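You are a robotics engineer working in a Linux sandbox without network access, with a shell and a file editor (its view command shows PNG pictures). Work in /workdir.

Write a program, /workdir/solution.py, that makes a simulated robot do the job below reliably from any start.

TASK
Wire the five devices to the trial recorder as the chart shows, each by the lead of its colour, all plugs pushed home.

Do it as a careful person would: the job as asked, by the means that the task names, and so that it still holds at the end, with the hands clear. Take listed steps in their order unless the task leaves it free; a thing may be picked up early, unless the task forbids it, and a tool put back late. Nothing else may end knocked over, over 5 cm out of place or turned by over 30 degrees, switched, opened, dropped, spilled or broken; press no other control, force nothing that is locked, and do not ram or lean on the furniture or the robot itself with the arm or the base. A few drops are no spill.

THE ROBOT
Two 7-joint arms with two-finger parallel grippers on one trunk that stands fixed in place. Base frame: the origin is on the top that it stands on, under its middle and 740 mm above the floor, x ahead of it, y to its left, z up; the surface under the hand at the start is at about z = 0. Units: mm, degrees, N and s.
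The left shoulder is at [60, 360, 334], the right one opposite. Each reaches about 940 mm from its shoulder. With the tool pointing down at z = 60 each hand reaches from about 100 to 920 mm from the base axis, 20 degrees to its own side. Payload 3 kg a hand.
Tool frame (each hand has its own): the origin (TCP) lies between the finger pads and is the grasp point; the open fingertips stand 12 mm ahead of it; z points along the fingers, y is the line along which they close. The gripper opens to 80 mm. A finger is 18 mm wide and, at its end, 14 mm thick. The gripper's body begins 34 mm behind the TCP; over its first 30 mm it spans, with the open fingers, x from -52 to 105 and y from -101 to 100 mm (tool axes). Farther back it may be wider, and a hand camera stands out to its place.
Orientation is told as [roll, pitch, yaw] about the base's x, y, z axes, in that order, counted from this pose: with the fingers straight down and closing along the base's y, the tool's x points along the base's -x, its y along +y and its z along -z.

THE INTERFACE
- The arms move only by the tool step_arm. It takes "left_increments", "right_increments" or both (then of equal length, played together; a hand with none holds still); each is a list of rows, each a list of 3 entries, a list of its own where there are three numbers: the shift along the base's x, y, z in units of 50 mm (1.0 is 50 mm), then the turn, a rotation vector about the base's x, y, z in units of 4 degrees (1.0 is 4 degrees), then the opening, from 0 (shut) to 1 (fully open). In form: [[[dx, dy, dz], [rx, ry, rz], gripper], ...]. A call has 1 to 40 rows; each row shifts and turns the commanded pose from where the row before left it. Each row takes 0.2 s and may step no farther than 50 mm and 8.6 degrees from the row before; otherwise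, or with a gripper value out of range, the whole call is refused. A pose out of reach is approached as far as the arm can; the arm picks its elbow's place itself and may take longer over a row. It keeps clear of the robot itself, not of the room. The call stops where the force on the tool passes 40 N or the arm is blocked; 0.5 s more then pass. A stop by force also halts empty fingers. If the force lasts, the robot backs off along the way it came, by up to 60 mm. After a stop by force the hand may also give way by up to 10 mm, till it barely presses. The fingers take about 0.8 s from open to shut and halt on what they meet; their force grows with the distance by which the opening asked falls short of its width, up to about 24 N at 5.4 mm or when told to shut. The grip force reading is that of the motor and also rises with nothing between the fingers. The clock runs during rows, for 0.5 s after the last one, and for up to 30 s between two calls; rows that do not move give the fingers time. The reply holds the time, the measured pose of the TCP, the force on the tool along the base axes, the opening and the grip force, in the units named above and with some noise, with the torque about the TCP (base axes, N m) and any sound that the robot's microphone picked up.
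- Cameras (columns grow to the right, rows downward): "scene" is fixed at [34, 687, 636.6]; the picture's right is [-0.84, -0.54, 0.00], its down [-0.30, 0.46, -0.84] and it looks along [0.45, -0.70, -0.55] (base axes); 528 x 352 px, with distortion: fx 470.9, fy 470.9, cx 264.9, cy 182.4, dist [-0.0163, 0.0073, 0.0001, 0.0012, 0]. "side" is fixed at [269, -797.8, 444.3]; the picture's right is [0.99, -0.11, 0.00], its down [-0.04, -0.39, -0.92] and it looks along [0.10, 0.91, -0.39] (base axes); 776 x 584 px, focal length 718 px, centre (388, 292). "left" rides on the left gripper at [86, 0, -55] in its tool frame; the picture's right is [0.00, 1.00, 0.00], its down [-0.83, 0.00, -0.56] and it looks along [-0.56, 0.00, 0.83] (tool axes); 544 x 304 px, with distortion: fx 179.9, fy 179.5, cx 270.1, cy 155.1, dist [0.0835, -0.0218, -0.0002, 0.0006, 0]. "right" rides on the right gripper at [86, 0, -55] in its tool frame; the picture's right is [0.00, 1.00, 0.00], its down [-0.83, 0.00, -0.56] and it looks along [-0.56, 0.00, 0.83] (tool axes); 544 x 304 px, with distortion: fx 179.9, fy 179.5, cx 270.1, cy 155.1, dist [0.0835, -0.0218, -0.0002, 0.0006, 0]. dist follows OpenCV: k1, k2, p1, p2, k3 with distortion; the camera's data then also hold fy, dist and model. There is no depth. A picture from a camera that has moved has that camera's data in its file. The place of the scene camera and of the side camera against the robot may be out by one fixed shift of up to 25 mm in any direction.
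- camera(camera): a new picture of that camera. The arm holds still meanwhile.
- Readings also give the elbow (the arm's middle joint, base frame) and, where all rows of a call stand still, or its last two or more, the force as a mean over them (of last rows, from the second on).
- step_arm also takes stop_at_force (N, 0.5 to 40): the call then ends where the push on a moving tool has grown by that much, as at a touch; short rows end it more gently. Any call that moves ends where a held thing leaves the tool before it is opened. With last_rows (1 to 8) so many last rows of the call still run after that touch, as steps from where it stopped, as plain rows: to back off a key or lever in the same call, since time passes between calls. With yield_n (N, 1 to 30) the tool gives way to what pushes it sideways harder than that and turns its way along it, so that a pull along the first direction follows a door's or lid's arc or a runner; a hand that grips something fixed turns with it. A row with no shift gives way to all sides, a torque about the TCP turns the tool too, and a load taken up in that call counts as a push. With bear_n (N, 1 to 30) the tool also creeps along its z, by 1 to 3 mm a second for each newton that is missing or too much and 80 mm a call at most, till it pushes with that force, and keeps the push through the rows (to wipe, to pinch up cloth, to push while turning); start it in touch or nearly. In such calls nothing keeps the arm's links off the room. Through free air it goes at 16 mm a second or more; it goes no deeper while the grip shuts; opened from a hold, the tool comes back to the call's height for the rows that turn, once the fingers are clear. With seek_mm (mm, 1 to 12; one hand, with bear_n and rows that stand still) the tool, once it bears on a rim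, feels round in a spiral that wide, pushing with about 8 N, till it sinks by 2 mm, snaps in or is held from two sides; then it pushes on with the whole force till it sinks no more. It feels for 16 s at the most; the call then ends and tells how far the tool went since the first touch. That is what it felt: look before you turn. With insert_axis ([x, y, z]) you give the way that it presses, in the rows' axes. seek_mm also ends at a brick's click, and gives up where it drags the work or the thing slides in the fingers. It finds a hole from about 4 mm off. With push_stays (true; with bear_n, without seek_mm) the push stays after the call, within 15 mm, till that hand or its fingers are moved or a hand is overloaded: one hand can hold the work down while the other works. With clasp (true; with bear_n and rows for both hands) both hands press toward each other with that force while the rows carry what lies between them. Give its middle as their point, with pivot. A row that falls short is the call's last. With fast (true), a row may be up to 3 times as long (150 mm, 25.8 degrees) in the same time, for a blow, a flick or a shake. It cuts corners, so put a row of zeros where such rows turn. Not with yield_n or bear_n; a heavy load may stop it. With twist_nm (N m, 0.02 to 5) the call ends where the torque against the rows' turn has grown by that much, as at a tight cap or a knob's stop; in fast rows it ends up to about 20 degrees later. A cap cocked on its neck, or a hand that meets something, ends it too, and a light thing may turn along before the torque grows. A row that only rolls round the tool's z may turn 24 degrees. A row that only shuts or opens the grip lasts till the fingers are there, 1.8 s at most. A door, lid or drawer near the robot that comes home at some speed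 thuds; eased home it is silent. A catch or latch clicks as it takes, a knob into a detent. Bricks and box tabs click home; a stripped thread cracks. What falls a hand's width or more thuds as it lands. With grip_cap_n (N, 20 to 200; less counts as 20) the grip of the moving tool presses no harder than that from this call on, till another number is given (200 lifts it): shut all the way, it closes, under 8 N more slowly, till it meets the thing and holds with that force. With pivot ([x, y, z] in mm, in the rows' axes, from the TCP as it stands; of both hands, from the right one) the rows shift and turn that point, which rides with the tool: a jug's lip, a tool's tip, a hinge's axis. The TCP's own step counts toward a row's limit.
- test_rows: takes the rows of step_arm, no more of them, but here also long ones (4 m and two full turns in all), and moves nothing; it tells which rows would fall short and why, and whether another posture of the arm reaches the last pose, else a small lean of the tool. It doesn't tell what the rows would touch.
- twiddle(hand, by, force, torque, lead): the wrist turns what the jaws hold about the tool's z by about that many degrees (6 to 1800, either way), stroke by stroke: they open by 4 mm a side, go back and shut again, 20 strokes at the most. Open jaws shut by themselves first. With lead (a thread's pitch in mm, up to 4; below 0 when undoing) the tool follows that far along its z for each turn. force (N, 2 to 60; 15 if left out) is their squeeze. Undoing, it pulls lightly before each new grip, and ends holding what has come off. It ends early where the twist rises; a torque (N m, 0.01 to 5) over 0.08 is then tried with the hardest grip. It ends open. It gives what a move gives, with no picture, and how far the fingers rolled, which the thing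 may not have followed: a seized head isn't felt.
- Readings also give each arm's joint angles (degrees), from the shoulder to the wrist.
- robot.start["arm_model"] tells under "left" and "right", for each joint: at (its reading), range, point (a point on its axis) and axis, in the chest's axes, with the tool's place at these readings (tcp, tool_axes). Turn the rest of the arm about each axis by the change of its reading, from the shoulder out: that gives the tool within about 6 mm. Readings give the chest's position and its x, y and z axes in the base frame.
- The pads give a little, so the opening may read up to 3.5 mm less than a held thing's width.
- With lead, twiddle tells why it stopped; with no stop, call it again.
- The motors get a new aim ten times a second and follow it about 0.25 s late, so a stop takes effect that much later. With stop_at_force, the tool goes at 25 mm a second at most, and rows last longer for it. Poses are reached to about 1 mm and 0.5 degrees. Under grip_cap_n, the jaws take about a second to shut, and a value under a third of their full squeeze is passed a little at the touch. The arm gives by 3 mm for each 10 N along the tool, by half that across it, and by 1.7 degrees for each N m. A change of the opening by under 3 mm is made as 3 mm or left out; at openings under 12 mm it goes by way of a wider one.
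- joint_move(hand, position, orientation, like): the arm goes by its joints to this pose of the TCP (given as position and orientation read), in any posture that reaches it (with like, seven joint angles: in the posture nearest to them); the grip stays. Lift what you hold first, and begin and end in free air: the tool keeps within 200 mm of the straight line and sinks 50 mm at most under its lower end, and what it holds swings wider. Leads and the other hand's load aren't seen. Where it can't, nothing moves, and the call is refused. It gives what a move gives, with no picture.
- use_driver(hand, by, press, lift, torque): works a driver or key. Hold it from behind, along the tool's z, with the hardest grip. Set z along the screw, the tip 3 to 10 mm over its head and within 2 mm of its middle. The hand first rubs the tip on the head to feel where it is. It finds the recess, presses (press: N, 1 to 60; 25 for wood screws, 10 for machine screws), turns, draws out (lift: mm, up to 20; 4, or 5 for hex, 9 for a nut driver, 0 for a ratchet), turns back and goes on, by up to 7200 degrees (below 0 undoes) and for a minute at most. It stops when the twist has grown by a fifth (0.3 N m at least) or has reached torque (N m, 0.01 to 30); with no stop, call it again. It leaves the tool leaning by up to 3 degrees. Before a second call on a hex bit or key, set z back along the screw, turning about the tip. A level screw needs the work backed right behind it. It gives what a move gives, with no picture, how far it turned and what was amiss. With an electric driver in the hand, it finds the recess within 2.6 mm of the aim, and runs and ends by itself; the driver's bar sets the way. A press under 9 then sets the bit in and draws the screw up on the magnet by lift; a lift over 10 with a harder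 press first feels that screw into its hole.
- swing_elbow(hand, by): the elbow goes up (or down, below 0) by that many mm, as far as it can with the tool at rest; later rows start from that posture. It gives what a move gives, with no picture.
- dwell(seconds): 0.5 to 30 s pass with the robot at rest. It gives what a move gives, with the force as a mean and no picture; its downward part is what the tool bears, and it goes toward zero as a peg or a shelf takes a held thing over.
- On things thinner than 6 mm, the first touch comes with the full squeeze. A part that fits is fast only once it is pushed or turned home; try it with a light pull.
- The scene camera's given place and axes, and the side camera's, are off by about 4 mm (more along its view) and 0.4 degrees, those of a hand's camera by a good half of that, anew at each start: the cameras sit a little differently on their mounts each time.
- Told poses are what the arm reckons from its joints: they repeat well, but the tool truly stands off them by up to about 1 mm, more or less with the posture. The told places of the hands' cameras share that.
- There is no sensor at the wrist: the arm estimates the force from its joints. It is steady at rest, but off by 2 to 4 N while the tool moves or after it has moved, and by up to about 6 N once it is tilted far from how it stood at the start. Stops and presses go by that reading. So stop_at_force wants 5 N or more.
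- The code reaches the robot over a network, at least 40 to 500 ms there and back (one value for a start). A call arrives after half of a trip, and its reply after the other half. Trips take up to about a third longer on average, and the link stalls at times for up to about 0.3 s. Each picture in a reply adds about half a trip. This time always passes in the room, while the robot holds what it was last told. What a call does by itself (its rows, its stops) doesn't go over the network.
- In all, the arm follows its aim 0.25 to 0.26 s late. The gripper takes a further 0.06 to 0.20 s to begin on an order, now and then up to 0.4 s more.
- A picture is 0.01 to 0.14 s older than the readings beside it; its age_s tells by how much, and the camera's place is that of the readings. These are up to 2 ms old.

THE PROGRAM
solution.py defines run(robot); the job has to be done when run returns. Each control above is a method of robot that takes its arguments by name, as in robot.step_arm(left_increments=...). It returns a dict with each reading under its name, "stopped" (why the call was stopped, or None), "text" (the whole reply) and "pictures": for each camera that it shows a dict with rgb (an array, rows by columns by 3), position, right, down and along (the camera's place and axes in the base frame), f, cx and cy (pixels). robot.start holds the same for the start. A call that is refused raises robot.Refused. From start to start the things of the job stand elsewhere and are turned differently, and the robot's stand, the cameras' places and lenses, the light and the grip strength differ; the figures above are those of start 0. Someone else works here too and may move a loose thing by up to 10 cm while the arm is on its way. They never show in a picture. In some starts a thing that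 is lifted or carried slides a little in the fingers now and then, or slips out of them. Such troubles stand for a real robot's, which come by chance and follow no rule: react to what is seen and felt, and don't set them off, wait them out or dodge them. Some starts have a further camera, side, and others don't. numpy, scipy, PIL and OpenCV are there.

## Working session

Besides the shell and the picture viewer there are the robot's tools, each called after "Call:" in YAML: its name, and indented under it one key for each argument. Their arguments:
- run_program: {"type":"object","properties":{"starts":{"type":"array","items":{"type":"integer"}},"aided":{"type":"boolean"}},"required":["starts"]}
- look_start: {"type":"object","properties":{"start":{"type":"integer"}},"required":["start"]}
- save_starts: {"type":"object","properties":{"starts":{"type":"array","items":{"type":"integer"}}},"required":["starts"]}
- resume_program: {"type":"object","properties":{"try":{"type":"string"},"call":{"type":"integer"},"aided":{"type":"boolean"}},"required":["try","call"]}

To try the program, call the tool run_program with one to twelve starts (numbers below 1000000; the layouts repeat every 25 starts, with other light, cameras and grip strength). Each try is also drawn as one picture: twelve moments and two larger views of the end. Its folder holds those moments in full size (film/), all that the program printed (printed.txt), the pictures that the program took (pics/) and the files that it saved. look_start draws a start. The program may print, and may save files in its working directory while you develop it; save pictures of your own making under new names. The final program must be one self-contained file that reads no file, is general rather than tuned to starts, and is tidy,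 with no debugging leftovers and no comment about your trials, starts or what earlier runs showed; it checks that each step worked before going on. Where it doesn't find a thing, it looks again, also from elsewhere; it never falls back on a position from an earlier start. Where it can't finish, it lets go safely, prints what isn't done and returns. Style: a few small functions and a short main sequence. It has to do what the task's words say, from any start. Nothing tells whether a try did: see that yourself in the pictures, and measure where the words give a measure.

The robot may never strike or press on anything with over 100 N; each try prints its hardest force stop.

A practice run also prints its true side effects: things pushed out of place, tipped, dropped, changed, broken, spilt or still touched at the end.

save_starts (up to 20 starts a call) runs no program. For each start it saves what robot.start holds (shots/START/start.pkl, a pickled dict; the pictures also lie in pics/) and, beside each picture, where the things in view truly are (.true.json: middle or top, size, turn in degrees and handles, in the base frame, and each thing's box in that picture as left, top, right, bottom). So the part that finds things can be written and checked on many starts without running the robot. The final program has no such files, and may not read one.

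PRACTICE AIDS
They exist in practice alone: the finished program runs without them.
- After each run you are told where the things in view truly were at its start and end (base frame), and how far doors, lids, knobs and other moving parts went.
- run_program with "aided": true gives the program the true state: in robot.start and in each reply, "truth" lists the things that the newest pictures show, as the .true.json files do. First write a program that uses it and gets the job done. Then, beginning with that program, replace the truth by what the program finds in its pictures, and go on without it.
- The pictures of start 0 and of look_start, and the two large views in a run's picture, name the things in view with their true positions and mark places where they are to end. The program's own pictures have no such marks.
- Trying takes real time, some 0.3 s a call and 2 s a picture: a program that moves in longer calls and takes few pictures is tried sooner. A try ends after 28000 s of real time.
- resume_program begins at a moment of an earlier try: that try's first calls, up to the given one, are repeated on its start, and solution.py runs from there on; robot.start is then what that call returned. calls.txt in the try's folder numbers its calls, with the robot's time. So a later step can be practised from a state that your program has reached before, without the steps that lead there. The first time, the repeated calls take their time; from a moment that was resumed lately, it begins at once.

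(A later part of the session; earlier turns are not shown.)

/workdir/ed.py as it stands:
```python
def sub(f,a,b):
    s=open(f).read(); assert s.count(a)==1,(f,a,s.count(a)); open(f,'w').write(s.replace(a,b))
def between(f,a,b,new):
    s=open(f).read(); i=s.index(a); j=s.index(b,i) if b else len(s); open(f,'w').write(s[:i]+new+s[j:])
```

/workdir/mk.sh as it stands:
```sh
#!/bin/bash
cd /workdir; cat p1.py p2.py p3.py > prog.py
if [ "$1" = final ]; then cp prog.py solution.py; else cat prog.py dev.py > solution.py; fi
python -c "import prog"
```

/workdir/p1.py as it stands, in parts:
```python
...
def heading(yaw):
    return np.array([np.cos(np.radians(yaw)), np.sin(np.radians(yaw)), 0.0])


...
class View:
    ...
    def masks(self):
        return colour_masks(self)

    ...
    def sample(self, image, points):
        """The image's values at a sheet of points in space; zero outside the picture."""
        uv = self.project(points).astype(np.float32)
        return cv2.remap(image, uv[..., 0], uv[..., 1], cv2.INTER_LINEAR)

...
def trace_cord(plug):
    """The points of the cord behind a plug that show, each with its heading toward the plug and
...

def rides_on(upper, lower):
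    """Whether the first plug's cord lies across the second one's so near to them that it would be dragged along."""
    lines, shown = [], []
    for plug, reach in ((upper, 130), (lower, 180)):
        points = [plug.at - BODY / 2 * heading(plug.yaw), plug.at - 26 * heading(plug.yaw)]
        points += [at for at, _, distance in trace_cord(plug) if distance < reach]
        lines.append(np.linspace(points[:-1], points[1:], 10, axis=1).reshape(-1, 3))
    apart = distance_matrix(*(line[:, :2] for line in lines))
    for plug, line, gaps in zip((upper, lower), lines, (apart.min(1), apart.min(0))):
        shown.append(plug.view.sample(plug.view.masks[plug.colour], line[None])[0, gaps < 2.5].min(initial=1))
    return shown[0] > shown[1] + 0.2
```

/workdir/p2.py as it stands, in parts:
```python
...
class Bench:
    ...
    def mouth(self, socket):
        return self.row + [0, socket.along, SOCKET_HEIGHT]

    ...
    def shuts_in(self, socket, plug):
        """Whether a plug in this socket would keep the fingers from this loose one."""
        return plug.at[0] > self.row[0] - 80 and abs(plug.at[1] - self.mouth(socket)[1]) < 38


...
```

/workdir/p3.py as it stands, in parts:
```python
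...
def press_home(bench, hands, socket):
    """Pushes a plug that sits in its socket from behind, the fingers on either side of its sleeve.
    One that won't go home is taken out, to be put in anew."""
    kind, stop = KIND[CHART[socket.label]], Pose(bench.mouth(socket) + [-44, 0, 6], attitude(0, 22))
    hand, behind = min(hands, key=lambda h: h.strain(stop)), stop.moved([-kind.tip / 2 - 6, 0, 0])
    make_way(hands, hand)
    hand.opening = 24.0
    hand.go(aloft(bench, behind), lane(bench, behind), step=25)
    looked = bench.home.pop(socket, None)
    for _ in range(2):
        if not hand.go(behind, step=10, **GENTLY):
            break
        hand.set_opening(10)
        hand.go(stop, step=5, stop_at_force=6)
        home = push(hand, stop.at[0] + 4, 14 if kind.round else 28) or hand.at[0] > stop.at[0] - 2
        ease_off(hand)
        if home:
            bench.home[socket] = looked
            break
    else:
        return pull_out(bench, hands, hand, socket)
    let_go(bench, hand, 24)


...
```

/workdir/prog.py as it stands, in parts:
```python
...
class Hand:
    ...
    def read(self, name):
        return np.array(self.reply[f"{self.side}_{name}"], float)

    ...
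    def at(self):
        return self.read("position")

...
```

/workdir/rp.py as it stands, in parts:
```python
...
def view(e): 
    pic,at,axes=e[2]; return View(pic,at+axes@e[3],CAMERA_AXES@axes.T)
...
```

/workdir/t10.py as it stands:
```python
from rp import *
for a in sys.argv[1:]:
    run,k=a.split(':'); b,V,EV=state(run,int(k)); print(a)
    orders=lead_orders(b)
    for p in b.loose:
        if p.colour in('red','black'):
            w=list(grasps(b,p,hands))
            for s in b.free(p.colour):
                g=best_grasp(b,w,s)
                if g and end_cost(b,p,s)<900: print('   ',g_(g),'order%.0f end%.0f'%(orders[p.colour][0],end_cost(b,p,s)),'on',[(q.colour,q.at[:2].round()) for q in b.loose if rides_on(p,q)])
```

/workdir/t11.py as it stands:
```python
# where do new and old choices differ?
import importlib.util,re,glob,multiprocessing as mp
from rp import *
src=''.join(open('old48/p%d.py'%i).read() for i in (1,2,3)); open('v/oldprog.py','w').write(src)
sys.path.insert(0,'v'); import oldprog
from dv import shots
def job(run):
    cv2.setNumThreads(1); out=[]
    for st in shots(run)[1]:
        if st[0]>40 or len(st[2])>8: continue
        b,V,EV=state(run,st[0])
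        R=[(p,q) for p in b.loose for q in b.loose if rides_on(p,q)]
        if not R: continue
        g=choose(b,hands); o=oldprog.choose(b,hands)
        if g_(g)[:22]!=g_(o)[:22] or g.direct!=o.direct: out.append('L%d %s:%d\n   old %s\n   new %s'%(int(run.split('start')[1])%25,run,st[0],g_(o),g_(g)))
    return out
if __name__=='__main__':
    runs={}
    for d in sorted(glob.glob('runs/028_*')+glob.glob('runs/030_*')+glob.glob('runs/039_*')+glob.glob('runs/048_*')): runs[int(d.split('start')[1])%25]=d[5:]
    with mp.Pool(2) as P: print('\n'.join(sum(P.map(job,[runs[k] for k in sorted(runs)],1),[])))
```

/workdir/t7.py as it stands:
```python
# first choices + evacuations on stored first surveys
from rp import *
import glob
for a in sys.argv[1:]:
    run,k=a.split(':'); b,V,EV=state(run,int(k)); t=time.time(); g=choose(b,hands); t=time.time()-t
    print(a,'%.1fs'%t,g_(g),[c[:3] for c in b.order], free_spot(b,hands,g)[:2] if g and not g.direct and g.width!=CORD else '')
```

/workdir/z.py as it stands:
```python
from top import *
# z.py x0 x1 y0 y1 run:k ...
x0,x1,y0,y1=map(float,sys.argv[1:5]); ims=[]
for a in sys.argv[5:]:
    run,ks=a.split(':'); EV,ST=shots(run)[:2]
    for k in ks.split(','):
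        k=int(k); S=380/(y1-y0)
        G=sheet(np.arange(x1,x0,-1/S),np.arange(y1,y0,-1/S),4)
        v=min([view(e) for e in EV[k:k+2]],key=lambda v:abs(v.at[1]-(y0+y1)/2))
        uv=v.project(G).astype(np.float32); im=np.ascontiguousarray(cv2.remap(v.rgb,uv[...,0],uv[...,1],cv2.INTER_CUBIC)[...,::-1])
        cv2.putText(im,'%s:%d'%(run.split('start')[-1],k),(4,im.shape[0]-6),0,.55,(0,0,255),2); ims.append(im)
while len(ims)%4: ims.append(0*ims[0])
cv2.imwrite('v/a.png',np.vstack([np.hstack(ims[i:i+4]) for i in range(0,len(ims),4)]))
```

```bash
cd /workdir && python t10.py 049_start218:11 049_start268:11 049_start243:11; python z.py 200 520 -400 -20 049_start218:11,14,17,68 049_start268:11,14 049_start243:11,14 049_start206:32,37,42,63; sed -n '/SURVEY pic63/,/SURVEY pic72/p' runs/049_start206/dev.txt | cut -c1-200
```

```text
049_start218:11
    right red (398,-253) yaw-44 skew0 lean10 hold16 op28 cost1 -> recSTOP back0 order4216 end94 on []
    left red (373,-301) yaw-36 skew0 lean16 hold21 op28 cost62 -> devSTOP back0 order4216 end563 on []
    right black (446,-192) yaw36 skew0 lean22 hold26 op34 cost44 -> devSCREEN back0 order2716 end0 on []
049_start268:11
    right red (398,-253) yaw-43 skew0 lean10 hold16 op28 cost2 -> recSTOP back0 order4216 end94 on []
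    left red (373,-300) yaw-36 skew0 lean16 hold21 op28 cost63 -> devSTOP back0 order4216 end563 on []
    right black (446,-192) yaw35 skew0 lean22 hold26 op34 cost42 -> devSCREEN back0 order2716 end0 on []
049_start243:11
    right red (397,-252) yaw-44 skew0 lean10 hold16 op28 cost1 -> recSTOP back0 order4216 end93 on [('black', array([ 446., -191.]))]
    left red (372,-299) yaw-36 skew0 lean16 hold21 op28 cost62 -> devSTOP back0 order4216 end562 on []
    right black (446,-191) yaw35 skew-12 lean10 hold16 op41 cost43 -> devSCREEN back0 order2716 end0 on []
SURVEY pic63 t680 home 9 filled 9 
  out dCAM:-0.5 dHEA:-0.5 dMIC:0.5 dSTO:0.0 rCAM:2.5 rHEA:-2.5 rMIC:-0.5 rSCR:2.0 rSTO:1.5
 * views6 found9
   .t693 (464.9,354.9,40.4) F (1.4,1.9,-0.5) w 10.0  stopped in row 6 (left hand): the force on the tool changed by as much
   .t694 (465.2,354.7,40.3) F (-5.0,2.6,-0.3) w 10.0  
   .t695 (466.2,355.1,40.5) F (-9.3,2.1,0.0) w 10.0  
   .t697 (466.4,354.9,40.5) F (-18.8,2.4,0.9) w 10.5  
   .t698 (465.9,355.3,40.7) F (-1.2,0.6,0.2) w 10.3  
 PRESS device MIC True
   .t706 (379.7,-560.0,299.6) F (0.2,-0.1,-0.9) w 79.9  
   .t714 (465.6,269.8,41.8) F (0.7,0.8,-0.6) w 10.3  stopped in row 5 (left hand): the force on the tool changed by as much
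   .t715 (466.0,269.9,41.6) F (-5.6,0.7,-0.8) w 10.3  
   .t716 (466.1,269.6,41.6) F (-12.7,2.2,0.1) w 10.0  
   .t718 (466.2,269.6,41.6) F (-16.9,2.5,0.7) w 10.0  
   .t719 (466.4,269.6,41.5) F (-24.6,2.3,1.3) w 10.0  
   .t720 (466.6,269.6,41.5) F (-32.4,2.3,2.0) w 10.0  
   .t722 (466.0,270.4,41.9) F (-5.8,-0.2,0.7) w 10.5  
 PRESS device CAM True
   .t730 (379.9,-559.7,299.6) F (-0.2,0.0,-2.2) w 79.9  
   .t738 (465.9,183.8,41.3) F (-0.5,2.4,-0.5) w 10.3  stopped in row 5 (left hand): the force on the tool changed by as much
   .t740 (466.0,183.5,41.2) F (-5.5,3.9,-0.1) w 10.5  
   .t741 (466.2,183.6,41.1) F (-12.8,4.2,0.4) w 10.5  
   .t742 (466.4,183.8,41.1) F (-17.4,3.1,0.6) w 10.5  
   .t743 (466.5,184.2,41.0) F (-24.5,3.0,0.9) w 10.5  
   .t744 (466.7,184.2,41.1) F (-31.6,2.7,1.1) w 10.3  
   .t746 (466.2,185.9,41.0) F (-7.5,-0.1,-0.4) w 10.0  
 PRESS device HEAT True
   .t754 (379.9,-559.7,299.6) F (1.0,0.0,-2.3) w 79.9  
   .t764 (466.3,96.1,40.5) F (-9.2,1.6,0.8) w 10.3  
   .t765 (466.4,96.1,40.8) F (-14.3,2.6,-1.2) w 10.0  
   .t766 (466.6,96.0,40.5) F (-21.0,3.5,1.2) w 10.0  
   .t767 (466.7,96.1,40.7) F (-27.7,3.1,-0.8) w 10.0  
   .t768 (466.8,96.0,40.5) F (-33.4,4.6,1.5) w 10.0  
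   .t770 (466.3,97.0,40.9) F (-9.0,-0.3,-0.7) w 10.5  
 PRESS recorder HEAT True
   .t778 (379.9,-559.6,300.6) F (0.6,-0.1,-3.2) w 79.9  
   .t788 (466.5,47.8,40.5) F (-8.0,2.1,1.0) w 10.3  
   .t789 (466.6,47.7,40.4) F (-14.7,2.8,1.6) w 10.3  
   .t790 (466.3,48.1,40.5) F (-4.4,0.2,0.8) w 10.3  
 PRESS recorder MIC True
   unfold 300.5 [ 63. -74. -67. 133. -55. 114.  22.] [-11. -17. -16. 139. -14.  76. -20.] [380. 560. 300.]
   .t819 (464.5,0.9,40.0) F (0.2,-1.6,-1.3) w 10.3  stopped in row 4 (right hand): the force on the tool changed by as muc
   .t820 (464.7,1.1,39.8) F (-3.9,-1.7,-1.1) w 10.3  
   .t821 (465.2,1.2,39.2) F (-11.7,-2.8,-0.5) w 10.0  
   .t822 (465.3,1.0,39.0) F (-16.0,-1.7,0.1) w 10.3  
   .t824 (465.2,1.0,38.6) F (-21.7,-1.8,0.2) w 10.3  
   .t825 (465.3,0.9,38.4) F (-27.2,-2.1,0.1) w 10.0  
   .t826 (465.4,1.0,38.2) F (-32.7,-3.2,1.6) w 10.0  
   .t828 (465.0,0.6,38.9) F (-11.2,0.5,-2.4) w 10.0  
   .t829 (460.1,-2.2,41.1) F (0.3,0.6,-0.2) w 10.3  
   .t832 (464.6,0.1,40.5) F (0.9,0.2,-0.1) w 10.3  stopped in row 4 (right hand): the force on the tool changed by as muc
   .t833 (464.8,0.2,40.3) F (-4.1,-1.0,0.0) w 10.3  
   .t834 (465.0,0.4,40.1) F (-9.5,-1.9,1.4) w 10.0  
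   .t835 (465.1,0.3,40.0) F (-17.6,-1.9,0.8) w 10.0  
   .t837 (465.2,-0.0,39.9) F (-21.8,-1.0,1.1) w 10.3  
   .t838 (465.3,0.1,39.8) F (-27.7,-1.8,2.0) w 10.0  
   .t839 (465.4,0.1,39.9) F (-32.4,-2.6,1.2) w 10.0  
   .t840 (465.1,-0.3,40.7) F (-9.5,0.9,-1.2) w 10.5  
   grip (485.8,-0.1,42.2) w 16.2 F (1.1,2.5,-1.7)
   .t847 (468.3,-1.6,41.6) F (0.6,-0.5,-0.8) w 16.2 pop 
 LAY (418.0,-16.0,0.0)
 * PULLOUT
 PRESS recorder CAM False
   .t865 (379.8,560.3,300.4) F (-1.1,0.7,0.5) w 24.3  
   .t873 (464.5,-47.4,40.8) F (0.7,0.1,-1.4) w 10.3  stopped in row 4 (right hand): the force on the tool changed by as muc
   .t874 (464.7,-47.0,40.5) F (-4.2,-0.2,-0.6) w 10.3  
   .t875 (464.8,-47.0,40.2) F (-10.9,-1.6,0.7) w 10.3  
   .t877 (464.9,-47.0,40.1) F (-18.1,-1.3,1.4) w 10.3  
   .t878 (465.0,-47.0,39.9) F (-23.3,-2.7,1.8) w 10.3  
   .t879 (465.1,-47.0,40.1) F (-29.4,-3.4,1.5) w 10.3  
   .t880 (464.7,-47.4,41.5) F (-8.1,1.7,-0.3) w 10.3  
   .t882 (460.8,-49.2,40.7) F (1.3,0.2,-1.1) w 10.3  
   .t884 (464.5,-47.5,39.9) F (0.4,-0.3,-1.8) w 10.3  stopped in row 4 (right hand): the force on the tool changed by as muc
   .t886 (464.8,-47.2,39.6) F (-5.0,-1.0,-1.7) w 10.3  
   .t887 (465.0,-47.2,39.3) F (-11.1,-2.3,0.2) w 10.3  
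   .t888 (465.0,-47.3,38.4) F (-18.1,-3.0,1.6) w 10.3  
   .t889 (465.1,-47.4,38.4) F (-22.1,-2.1,0.7) w 10.3  
   .t891 (465.2,-47.5,38.0) F (-28.0,-1.9,0.8) w 10.3  
   .t892 (465.3,-47.6,37.9) F (-35.9,-1.3,0.2) w 10.3  
   .t893 (465.0,-48.1,39.8) F (-9.5,1.5,0.4) w 10.3  
   grip (485.5,-47.5,40.1) w 20.2 F (-0.2,3.3,-0.2)
   .t900 (472.3,-49.7,40.0) F (2.3,-0.1,-1.2) w 20.2 pop 
 LAY (370.0,-32.0,0.0)
 * PULLOUT
 PRESS recorder SCREEN False
   .t920 (379.8,560.2,300.4) F (-1.1,0.6,0.4) w 24.3  
   .t929 (464.8,-95.6,40.2) F (-0.4,-1.4,-0.9) w 10.3  stopped in row 7 (right hand): the force on the tool changed by as muc
   .t930 (465.1,-95.5,40.0) F (-5.0,-1.4,-0.9) w 10.3  
   .t931 (465.3,-95.4,39.9) F (-10.5,-1.8,0.1) w 10.3  
   .t932 (465.4,-95.7,39.8) F (-18.9,-2.0,1.2) w 10.3  
   .t934 (465.0,-96.0,39.9) F (-4.9,0.3,0.0) w 10.3  
   .t938 (464.8,-95.2,39.5) F (1.2,-0.6,-0.5) w 10.3  stopped in row 6 (right hand): the force on the tool changed by as muc
   .t940 (465.2,-95.2,39.2) F (-4.0,-0.1,-0.2) w 10.5  
   .t941 (466.3,-95.4,38.6) F (-10.1,-0.8,-0.9) w 13.0  
   .t943 (468.2,-95.1,37.7) F (-9.4,0.9,-1.3) w 13.2  
   .t944 (468.3,-95.1,37.5) F (-18.5,0.2,-1.3) w 13.2  
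   .t946 (465.9,-95.6,36.8) F (1.4,-0.4,-1.4) w 8.4  stopped in row 3 (right hand): the held thing left the tool; the comma
 PRESS recorder STOP True
   .t954 (379.9,559.9,300.4) F (-0.6,0.4,0.3) w 24.3  
   .t963 (464.7,-195.3,39.9) F (0.9,-0.5,-2.7) w 10.5  stopped in row 6 (right hand): the force on the tool changed by as muc
   .t964 (465.2,-194.9,39.6) F (-3.6,-0.4,-2.2) w 10.5  
   .t965 (465.4,-194.8,39.7) F (-11.2,-2.2,-0.8) w 10.5  
   .t967 (465.5,-194.6,38.8) F (-16.8,0.9,-0.5) w 8.4  
   .t968 (465.2,-194.6,38.7) F (-4.2,1.1,-1.3) w 8.6  
   .t973 (464.7,-194.6,39.8) F (1.6,-0.7,-0.9) w 8.6  stopped in row 6 (right hand): the force on the tool changed by as muc
   .t974 (464.9,-194.4,39.5) F (-3.8,0.0,0.3) w 8.6  
   .t976 (465.1,-194.5,39.4) F (-10.8,-0.1,1.5) w 8.6  
   .t977 (465.2,-194.7,39.5) F (-17.0,0.4,0.2) w 8.6  
   .t978 (464.9,-194.7,39.8) F (-5.1,-0.6,0.7) w 8.6  
   grip (483.9,-194.2,40.5) w 13.5 F (1.7,2.2,-0.1)
   .t985 (449.6,-195.3,40.3) F (2.6,-0.1,0.0) w 13.5 pop 
 LAY (418.0,-204.0,0.0)
 * PULLOUT
 PRESS device STOP False
SURVEY pic69 t1006 home 6 filled 6 blu(418,-15,-57) red(414,-213,-9) bla(380,-16,34) bla(478,-137,8)
  out dCAM:-1.0 dHEA:-0.5 dMIC:0.0 rHEA:-1.5 rMIC:-0.5 rSTO:1.5
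 plan left blue (418.1,-15.3) yaw-57 fit0.90 skew12 lean10 hold16 op37 c0 cost1691 -> recCAM
 aim pic71 left blue (419.4,-13.7) yaw-55 fit0.93 skew12 lean10 hold16 op37 c1 cost115 -> recCAM
   grip (418.8,-13.2,15.4) w 16.2 F (1.4,1.2,-0.8)
 take True 16.2
   .t1034 (475.2,0.2,43.2) F (0.7,0.8,-0.7) w 16.2  
   .t1041 (489.6,-0.0,43.4) F (-0.2,1.3,-0.7) w 16.2  stopped in row 2 (left hand): it sank and bears again, or is held from
   .t1042 (489.7,-0.0,43.5) F (-6.8,1.1,1.1) w 16.2  
   .t1043 (489.9,-0.0,43.5) F (-12.2,2.2,2.7) w 16.2  
   .t1045 (493.8,0.1,43.4) F (-8.3,1.2,-1.1) w 16.2 snap 
   .t1046 (493.8,0.1,43.3) F (-0.4,-1.3,-3.4) w 16.2  
 plug_in True seated at (494.3,-0.1,43.2) HOME
SURVEY pic72 t1055 home 7 filled 7 red(415,-213,-8) bla(375,-20,31) bla(479,-137,7)
```

View /workdir/v/a.png

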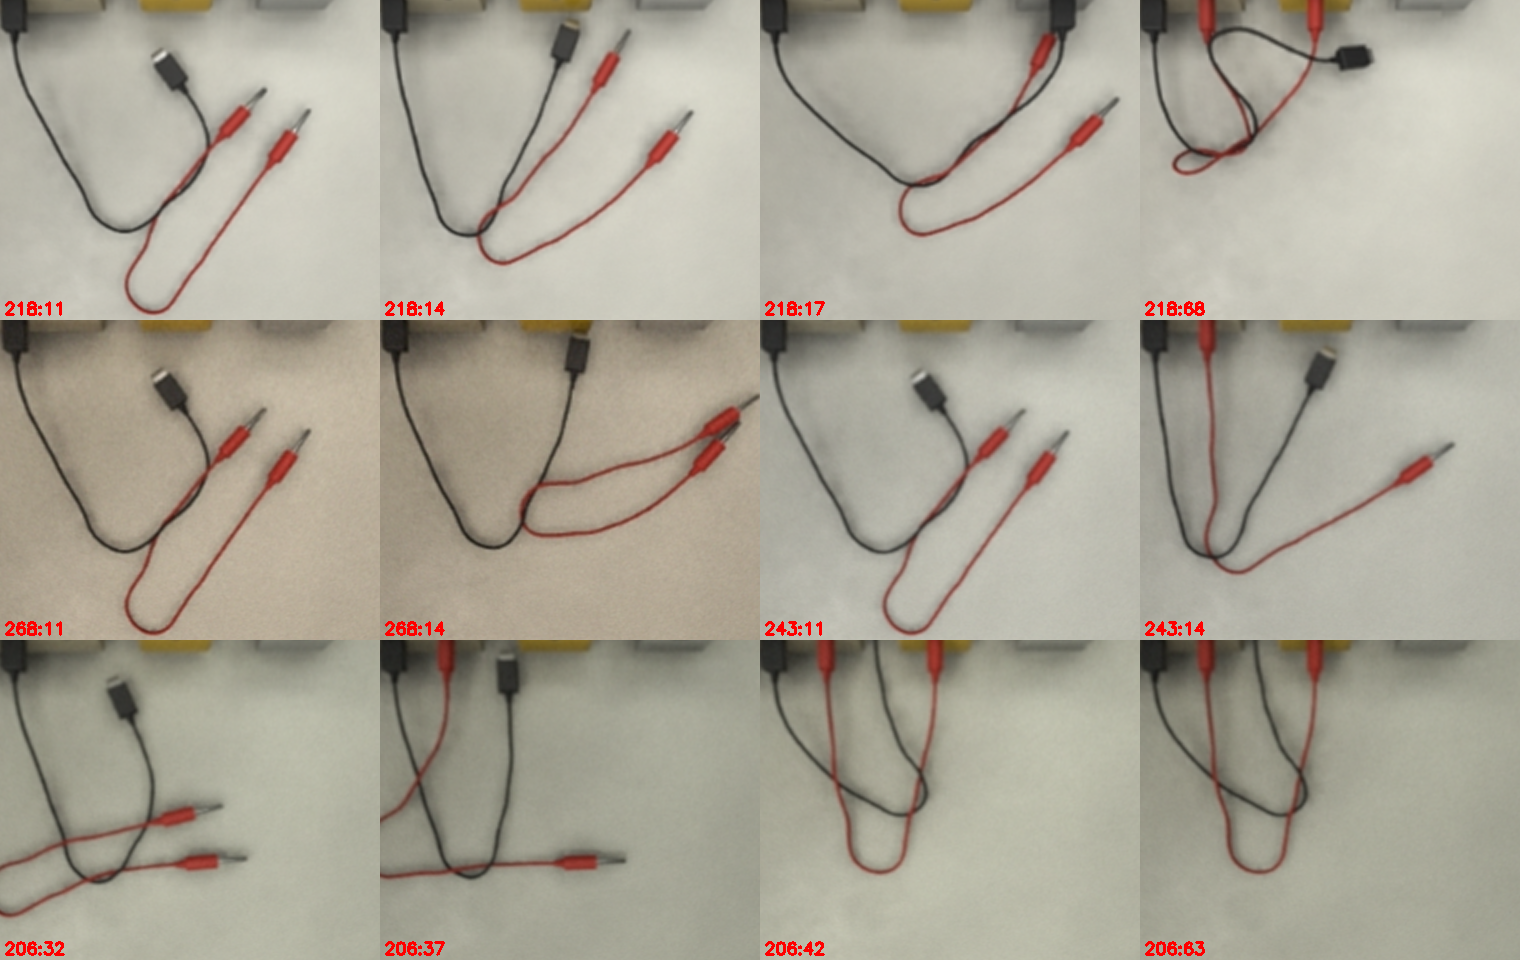

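```bash
cd /workdir && cat > t12.py <<'EOF'
import glob,re,numpy as np
rows=[]
for d in sorted(glob.glob('runs/028_*')+glob.glob('runs/030_*')+glob.glob('runs/039_*')+glob.glob('runs/048_*')+glob.glob('runs/049_*')):
    L=open(d+'/dev.txt').read().split('\n'); m=re.match(r'ROW \[\s*([-\d.]+)',L[0]) 
    if not m: m=[re.match(r'ROW \[\s*([-\d.]+)',l) for l in L if l.startswith('ROW')][0]
    X=float(m[1]); buf=[]; ok=[]; odd=[]
    for l in L:
        m=re.match(r'   \.t\d+ \(([-\d.]+),([-\d.]+),([-\d.]+)\) F \(([-\d.]+),.*w ([\d.]+) (\w*)',l)
        if m and 8<float(m[5])<13.4 and 34<float(m[3])<46: buf.append((float(m[1])-(X-44),float(m[4]),m[6]))
        if l.startswith(' PRESS'):
            if buf:
                sn=[i for i,b in enumerate(buf) if b[2]=='snap']
                if sn: odd.append('%s snap %.1f(F%.0f)->%.1f'%(l.split()[2],buf[max(0,sn[0]-1)][0],buf[max(0,sn[0]-1)][1],buf[sn[0]][0]))
                elif 'True' in l: ok.append(max(b[0] for b in buf))
                else: odd.append('%s FALSE %.1f'%(l.split()[2],max(b[0] for b in buf)))
            buf=[]
        elif not l.startswith('   ') and not l.startswith(' LAY') and not l.startswith(' * PULL'): buf=[]
    print(d[5:],'row %.1f'%X,'ok %.1f..%.1f'%(min(ok),np.median(ok)) if ok else '',*odd)
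EOF
python t12.py
```

```text
028_start49 row 5.1 ok 504.3..504.6
028_start50 row 5.1 ok 504.1..504.8
028_start52 row 4.6 ok 455.0..455.7
028_start54 row 5.1 ok 504.3..504.6
028_start56 row 5.1 ok 504.5..504.8
028_start61 row 5.1 ok 504.6..505.4 CAM snap 500.9(F-16)->504.6
028_start62 row 5.1 ok 504.3..505.0
028_start63 row 5.1 ok 504.5..504.8 HEAT snap 500.4(F-22)->504.8
028_start64 row 5.1 ok 503.4..504.2
028_start65 row 509.2 ok 0.3..0.5 CAM snap -4.4(F-13)->-0.7
028_start66 row 509.9 ok -0.4..-0.2 CAM FALSE -4.5 CAM snap -4.2(F-27)->-0.3
028_start68 row 5.1 ok 504.2..504.7 CAM snap 499.8(F-13)->503.1
030_start76 row 5.1 ok 504.2..504.4
030_start78 row 5.1 ok 504.1..504.3
030_start80 row 5.1 ok 504.8..505.0 CAM FALSE 501.5 CAM FALSE 500.0 CAM FALSE 500.1 CAM FALSE 500.7 CAM FALSE 500.5 CAM FALSE 499.7 CAM FALSE 500.5 CAM FALSE 500.5 CAM FALSE 500.4 CAM FALSE 501.3 CAM FALSE 501.1 CAM FALSE 500.8 CAM FALSE 500.7 CAM FALSE 500.2 CAM FALSE 499.9 CAM FALSE 500.5 CAM FALSE 500.5 CAM FALSE 500.2 CAM FALSE 499.9 CAM FALSE 500.1 CAM FALSE 499.9 CAM FALSE 499.3 CAM FALSE 500.9 CAM FALSE 499.8 CAM FALSE 501.0 CAM FALSE 499.4 CAM FALSE 500.4 CAM FALSE 500.2 CAM FALSE 500.0 CAM FALSE 500.4 CAM FALSE 499.9 CAM FALSE 499.5 CAM FALSE 500.0 CAM FALSE 499.3 CAM FALSE 499.9 CAM FALSE 500.2 CAM FALSE 500.5 CAM FALSE 500.8 CAM FALSE 500.4 CAM FALSE 499.9 CAM FALSE 500.0 CAM FALSE 500.7 CAM FALSE 500.2 CAM FALSE 500.7 CAM FALSE 501.5 CAM FALSE 501.6 CAM FALSE 500.8 CAM FALSE 500.7 CAM FALSE 500.6 CAM FALSE 501.3 CAM FALSE 500.6 CAM FALSE 500.2 CAM FALSE 499.6 CAM FALSE 500.4 CAM FALSE 500.8 CAM FALSE 501.5 CAM FALSE 501.2 CAM FALSE 500.4 CAM FALSE 500.0 CAM FALSE 499.7 CAM FALSE 499.9 CAM FALSE 500.1 CAM FALSE 500.1 CAM FALSE 501.1 CAM FALSE 500.1 CAM FALSE 500.5 CAM FALSE 500.8 CAM FALSE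 500.9 CAM FALSE 500.4 CAM FALSE 500.5 CAM FALSE 500.8 CAM FALSE 500.1 CAM FALSE 499.8 CAM FALSE 500.5 CAM FALSE 499.9 CAM FALSE 501.1 CAM FALSE 501.4 CAM FALSE 499.6 CAM FALSE 500.9 CAM FALSE 501.4 CAM FALSE 501.3 CAM FALSE 500.2 CAM FALSE 501.2 CAM FALSE 500.4 CAM FALSE 499.5 CAM FALSE 500.2 CAM FALSE 500.1 CAM FALSE 501.1 CAM FALSE 500.2 CAM FALSE 499.4 CAM FALSE 499.7 CAM FALSE 500.3
030_start82 row 5.1 ok 504.4..504.8
030_start83 row 5.1 ok 504.4..504.8
030_start84 row 5.1 ok 504.4..505.0 CAM FALSE 501.6 CAM snap 502.1(F-8)->503.9
030_start85 row 5.1 ok 504.6..505.0 HEAT snap 501.0(F-20)->504.9
030_start92 row 508.8 ok 0.6..1.0
030_start94 row 5.1 ok 504.6..504.8
030_start95 row 5.1 ok 504.5..504.8
030_start96 row 510.7 ok -1.6..-1.1
030_start97 row 5.1 ok 504.2..504.6
039_start100 row 5.1 ok 503.6..505.0
039_start102 row 459.3 ok -0.6..-0.3
039_start105 row 5.1 ok 504.7..505.0
039_start106 row 5.1 ok 503.6..505.3
039_start111 row 5.1 ok 503.8..504.8
039_start113 row 509.0 ok 0.4..0.7
039_start114 row 5.1 ok 504.3..504.5
039_start116 row 5.1 ok 504.7..504.9 CAM snap 500.8(F-15)->504.6
039_start118 row 5.1 ok 504.3..504.7
039_start120 row 5.1 ok 504.3..505.1
039_start124 row 5.1 ok 503.9..504.7
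039_start98 row 5.1 ok 504.5..504.8
048_start131 row 5.1 ok 504.2..504.8
048_start136 row 5.1 ok 504.4..504.6
048_start138 row 5.1 ok 503.9..504.2
048_start139 row 5.1 ok 504.5..504.6
048_start141 row 5.1 ok 504.3..505.2 CAM snap 500.8(F-3)->502.4
048_start143 row 5.1 ok 504.7..505.0
048_start147 row 5.1 ok 504.5..504.8
048_start149 row 5.1 ok 504.4..504.8
048_start156 row 5.1 ok 501.8..504.9 STOP snap 502.6(F-13)->504.7
048_start168 row 5.1 ok 504.6..504.8
048_start181 row 5.1 ok 504.2..504.6 STOP FALSE 498.4
048_start193 row 5.1 ok 504.3..504.5
049_start103 row 5.1 ok 504.1..504.6 CAM snap 499.5(F-18)->504.1
049_start107 row 5.1 ok 503.7..504.6
049_start108 row 5.1 ok 504.2..504.5
049_start128 row 5.1 ok 504.1..504.6
049_start145 row 5.1 ok 504.1..504.8 HEAT snap 500.6(F-15)->504.4
049_start164 row 5.1 ok 504.5..504.9
049_start206 row 5.1 ok 505.3..505.5 CAM FALSE 504.3 SCREEN FALSE 504.2 STOP FALSE 504.4
049_start218 row 5.1 ok 504.6..504.8
049_start231 row 5.1 ok 504.8..505.1
049_start243 row 5.1 ok 504.2..504.7 CAM snap 500.6(F-20)->504.4
049_start256 row 5.1 ok 504.4..504.6
049_start268 row 5.1 ok 504.2..504.8
```

```bash
cd /workdir && sed -i 's/\\s\*(\[-\\d.\]+)/\\s*([-\\d.e+]+)/g' t12.py && python t12.py | awk '{ if ($2=="row") print }' | cut -c1-150 | awk '{d=$3-510; if (d<-20) d+=50; if (d>0.7||d<-0.9||/FALSE/) print}'; grep -h ROW runs/049_start206/dev.txt runs/030_start96/dev.txt;  python t12.py | awk '{d=$3-510; if (d<-20) d+=50; s+=d; q+=d*d; n++} END {print s/n, sqrt(q/n-s*s/n/n)}'
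```

```text
028_start49 row 509.0 ok 0.4..0.7
028_start54 row 508.5 ok 0.9..1.2
028_start66 row 509.9 ok -0.4..-0.2 CAM FALSE -4.5 CAM snap -4.2(F-27)->-0.3
030_start78 row 509.0 ok 0.2..0.4
030_start80 row 509.9 ok 0.0..0.2 CAM FALSE -3.3 CAM FALSE -4.8 CAM FALSE -4.7 CAM FALSE -4.1 CAM FALSE -4.3 CAM FALSE -5.1 CAM FALSE -4.3 CAM FALSE -
030_start84 row 510.2 ok -0.7..-0.1 CAM FALSE -3.5 CAM snap -3.0(F-8)->-1.2
030_start85 row 510.8 ok -1.1..-0.7 HEAT snap -4.7(F-20)->-0.8
030_start92 row 508.8 ok 0.6..1.0
039_start100 row 508.4 ok 0.3..1.7
039_start113 row 509.0 ok 0.4..0.7
039_start118 row 509.0 ok 0.4..0.8
039_start98 row 508.9 ok 0.7..1.0
048_start156 row 508.7 ok -1.8..1.3 STOP snap -1.0(F-13)->1.1
048_start181 row 508.7 ok 0.6..1.0 STOP FALSE -5.2
049_start107 row 508.5 ok 0.3..1.2
049_start108 row 509.0 ok 0.3..0.6
049_start206 row 511.7 ok -1.3..-1.1 CAM FALSE -2.3 SCREEN FALSE -2.4 STOP FALSE -2.2
ROW [ 5.11731306e+02 -1.06691139e-01  1.42108547e-14] ['(0.7,1.1,-2.4)', '(-2.0,1.7,2.9)']
ROW [510.69653695  48.99066426   0.        ] ['(1.3,1.0,-3.2)', '(1.6,1.8,-0.5)']
-0.348333 0.635739
```

```bash
cd /workdir && python - <<'EOF'
from ed import *
between('p1.py','def rides_on(',None,'''def cord_line(plug, reach):
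    """Points about a millimetre apart from a plug's back along its cord, and how well the cord shows at each."""
    points = [plug.at - behind * heading(plug.yaw) for behind in (16, 26)]
    points += [at for at, _, distance in trace_cord(plug) if distance < reach]
    line = np.linspace(points[:-1], points[1:], 10, axis=1).reshape(1, -1, 3)
    return line[0, :, :2], plug.view.sample(plug.view.masks[plug.colour], line)[0]


def rides_on(upper, lower):
    """Whether the first plug's cord lies across the second one's so near to them that it would be dragged along."""
    (above, shown_above), (below, shown_below) = cord_line(upper, 130), cord_line(lower, 180)
    touching = distance_matrix(above, below) < 2.5
    touching[touching.any(1).argmax() + 20:] = False        # only the nearest crossing counts
    return shown_above[touching.any(1)].min(initial=1) > shown_below[touching.any(0)].min(initial=1) + 0.2
''')
sub('p3.py','''    looked = bench.home.pop(socket, None)
''','''    leeway = 3.2 if socket in bench.home else 2
    looked = bench.home.pop(socket, None)
''')
sub('p3.py','hand.at[0] > stop.at[0] - 2\n','hand.at[0] > stop.at[0] - leeway\n')
EOF
./mk.sh; python t10.py 049_start218:11 049_start268:11 049_start243:11 049_start206:37 049_start231:31 049_start256:31; python t7.py 049_start218:8 049_start218:11 049_start268:8 049_start268:11 049_start243:8 049_start243:11 049_start206:27 049_start206:32 049_start206:37; cat ta.py
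```

```text
049_start218:11
    right red (398,-253) yaw-44 skew0 lean10 hold16 op28 cost1 -> recSTOP back0 order4216 end94 on [('black', array([ 446., -192.]))]
    left red (373,-301) yaw-36 skew0 lean16 hold21 op28 cost62 -> devSTOP back0 order4216 end563 on []
    right black (446,-192) yaw36 skew0 lean22 hold26 op34 cost44 -> devSCREEN back0 order2716 end0 on []
049_start268:11
    right red (398,-253) yaw-43 skew0 lean10 hold16 op28 cost2 -> recSTOP back0 order4216 end94 on [('black', array([ 446., -192.]))]
    left red (373,-300) yaw-36 skew0 lean16 hold21 op28 cost63 -> devSTOP back0 order4216 end563 on []
    right black (446,-192) yaw35 skew0 lean22 hold26 op34 cost42 -> devSCREEN back0 order2716 end0 on []
049_start243:11
    right red (397,-252) yaw-44 skew0 lean10 hold16 op28 cost1 -> recSTOP back0 order4216 end93 on [('black', array([ 446., -191.]))]
    left red (372,-299) yaw-36 skew0 lean16 hold21 op28 cost62 -> devSTOP back0 order4216 end562 on []
    right black (446,-191) yaw35 skew-12 lean10 hold16 op41 cost43 -> devSCREEN back0 order2716 end0 on []
049_start206:37
    left red (299,-220) yaw-88 skew0 lean16 hold21 op28 cost99 -> devSTOP back0 order1620 end0 on []
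    right black (485,-148) yaw1 skew0 lean6 hold54 op17 cost581 -> ~devSCREEN back43 order1500 end0 on []
049_start231:31
    left red (298,-220) yaw-89 skew0 lean16 hold21 op28 cost101 -> devSTOP back0 order1620 end0 on []
    right black (480,-149) yaw4 skew12 lean22 hold26 op41 cost142 -> devSCREEN back16 order1500 end0 on []
049_start256:31
    left red (296,-219) yaw-88 skew0 lean16 hold21 op28 cost100 -> devSTOP back0 order1620 end0 on []
    right black (476,-148) yaw8 skew0 lean22 hold26 op34 cost62 -> devSCREEN back17 order1500 end0 on []
049_start218:8 3.6s right black (419,-148) yaw30 skew0 lean10 hold16 op34 cost4284 -> recSCREEN back0 ['bla', 'ora', 'gre', 'blu', 'red'] 
049_start218:11 3.2s right red (398,-253) yaw-44 skew0 lean10 hold16 op28 cost1 -> recSTOP back0 ['bla', 'ora', 'gre', 'blu', 'red'] 
049_start268:8 3.6s right black (420,-148) yaw30 skew0 lean10 hold16 op34 cost4302 -> recSCREEN back20 ['bla', 'ora', 'gre', 'blu', 'red'] 
049_start268:11 3.2s right red (398,-253) yaw-43 skew0 lean10 hold16 op28 cost2 -> recSTOP back0 ['bla', 'ora', 'gre', 'blu', 'red'] 
049_start243:8 3.7s right black (419,-148) yaw30 skew0 lean10 hold16 op34 cost4286 -> recSCREEN back0 ['bla', 'ora', 'gre', 'blu', 'red'] 
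049_start243:11 3.3s right red (397,-252) yaw-44 skew0 lean10 hold16 op28 cost1 -> recSTOP back0 ['bla', 'ora', 'gre', 'blu', 'red'] 
049_start206:27 1.1s right black (361,-106) yaw23 skew0 lean10 hold16 op34 cost3343 -> recSCREEN back0 ['bla', 'gre', 'red'] 
049_start206:32 1.3s right red (344,-198) yaw-76 skew0 lean10 hold16 op28 cost52 -> recSTOP back0 ['bla', 'gre', 'red'] 
049_start206:37 0.9s left red (299,-220) yaw-88 skew0 lean16 hold21 op28 cost1719 -> devSTOP back0 ['red', 'bla', 'gre'] 
from rp import *
for a in sys.argv[1:]:
    run,k=a.split(':'); b,V,EV=state(run,int(k)); print(a,'CHOICE',g_(choose(b,hands)),b.order)
    for p in b.loose:
        w=list(grasps(b,p,hands)); print('  ',p.colour,p.at.round(),round(p.yaw),'fit %.2f'%p.fit,len(w),'crossed',crossings(b.clutter(p),p,trace_cord(p)))
        for h in sorted({x.hold for x in w}):
            print('      ',g_(cheapest([x for x in w if x.hold==h])))
```

```bash
cd /workdir && mkdir -p old49 && cp p1.py p2.py p3.py old49/ && python - <<'EOF'
from ed import *
sub('p2.py','''        return plug.at[0] > self.row[0] - 80 and abs(plug.at[1] - self.mouth(socket)[1]) < 38
''','''        depth = plug.at[0] - self.row[0] + 80
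        return depth > 0 and abs(plug.at[1] - self.mouth(socket)[1]) < max(38, depth)
''')
EOF
./mk.sh; python t7.py 049_start206:37 049_start231:31 049_start256:31
sed -i "s#old48/#old49/#; s#R=\[(p,q) for p in b.loose for q in b.loose if rides_on(p,q)\]#R=[p for p in b.loose if p.at[0]>b.row[0]-42]#; s#glob.glob('runs/048_\*'))#glob.glob('runs/048_*')+glob.glob('runs/049_*'))#" t11.py
OMP_NUM_THREADS=1 OPENBLAS_NUM_THREADS=1 timeout 560 python t11.py
```

```text
049_start206:37 1.0s right black (485,-148) yaw1 skew0 lean6 hold54 op17 cost581 -> ~aside back43 ['red', 'bla', 'gre'] 
049_start231:31 1.1s right black (480,-149) yaw4 skew12 lean22 hold26 op41 cost1642 -> devSCREEN back16 ['bla', 'gre', 'red'] 
049_start256:31 1.1s right black (476,-148) yaw8 skew0 lean22 hold26 op34 cost1562 -> devSCREEN back17 ['bla', 'gre', 'red'] 
```

```bash
cd /workdir && ./mk.sh
```

```text
(no output)
```

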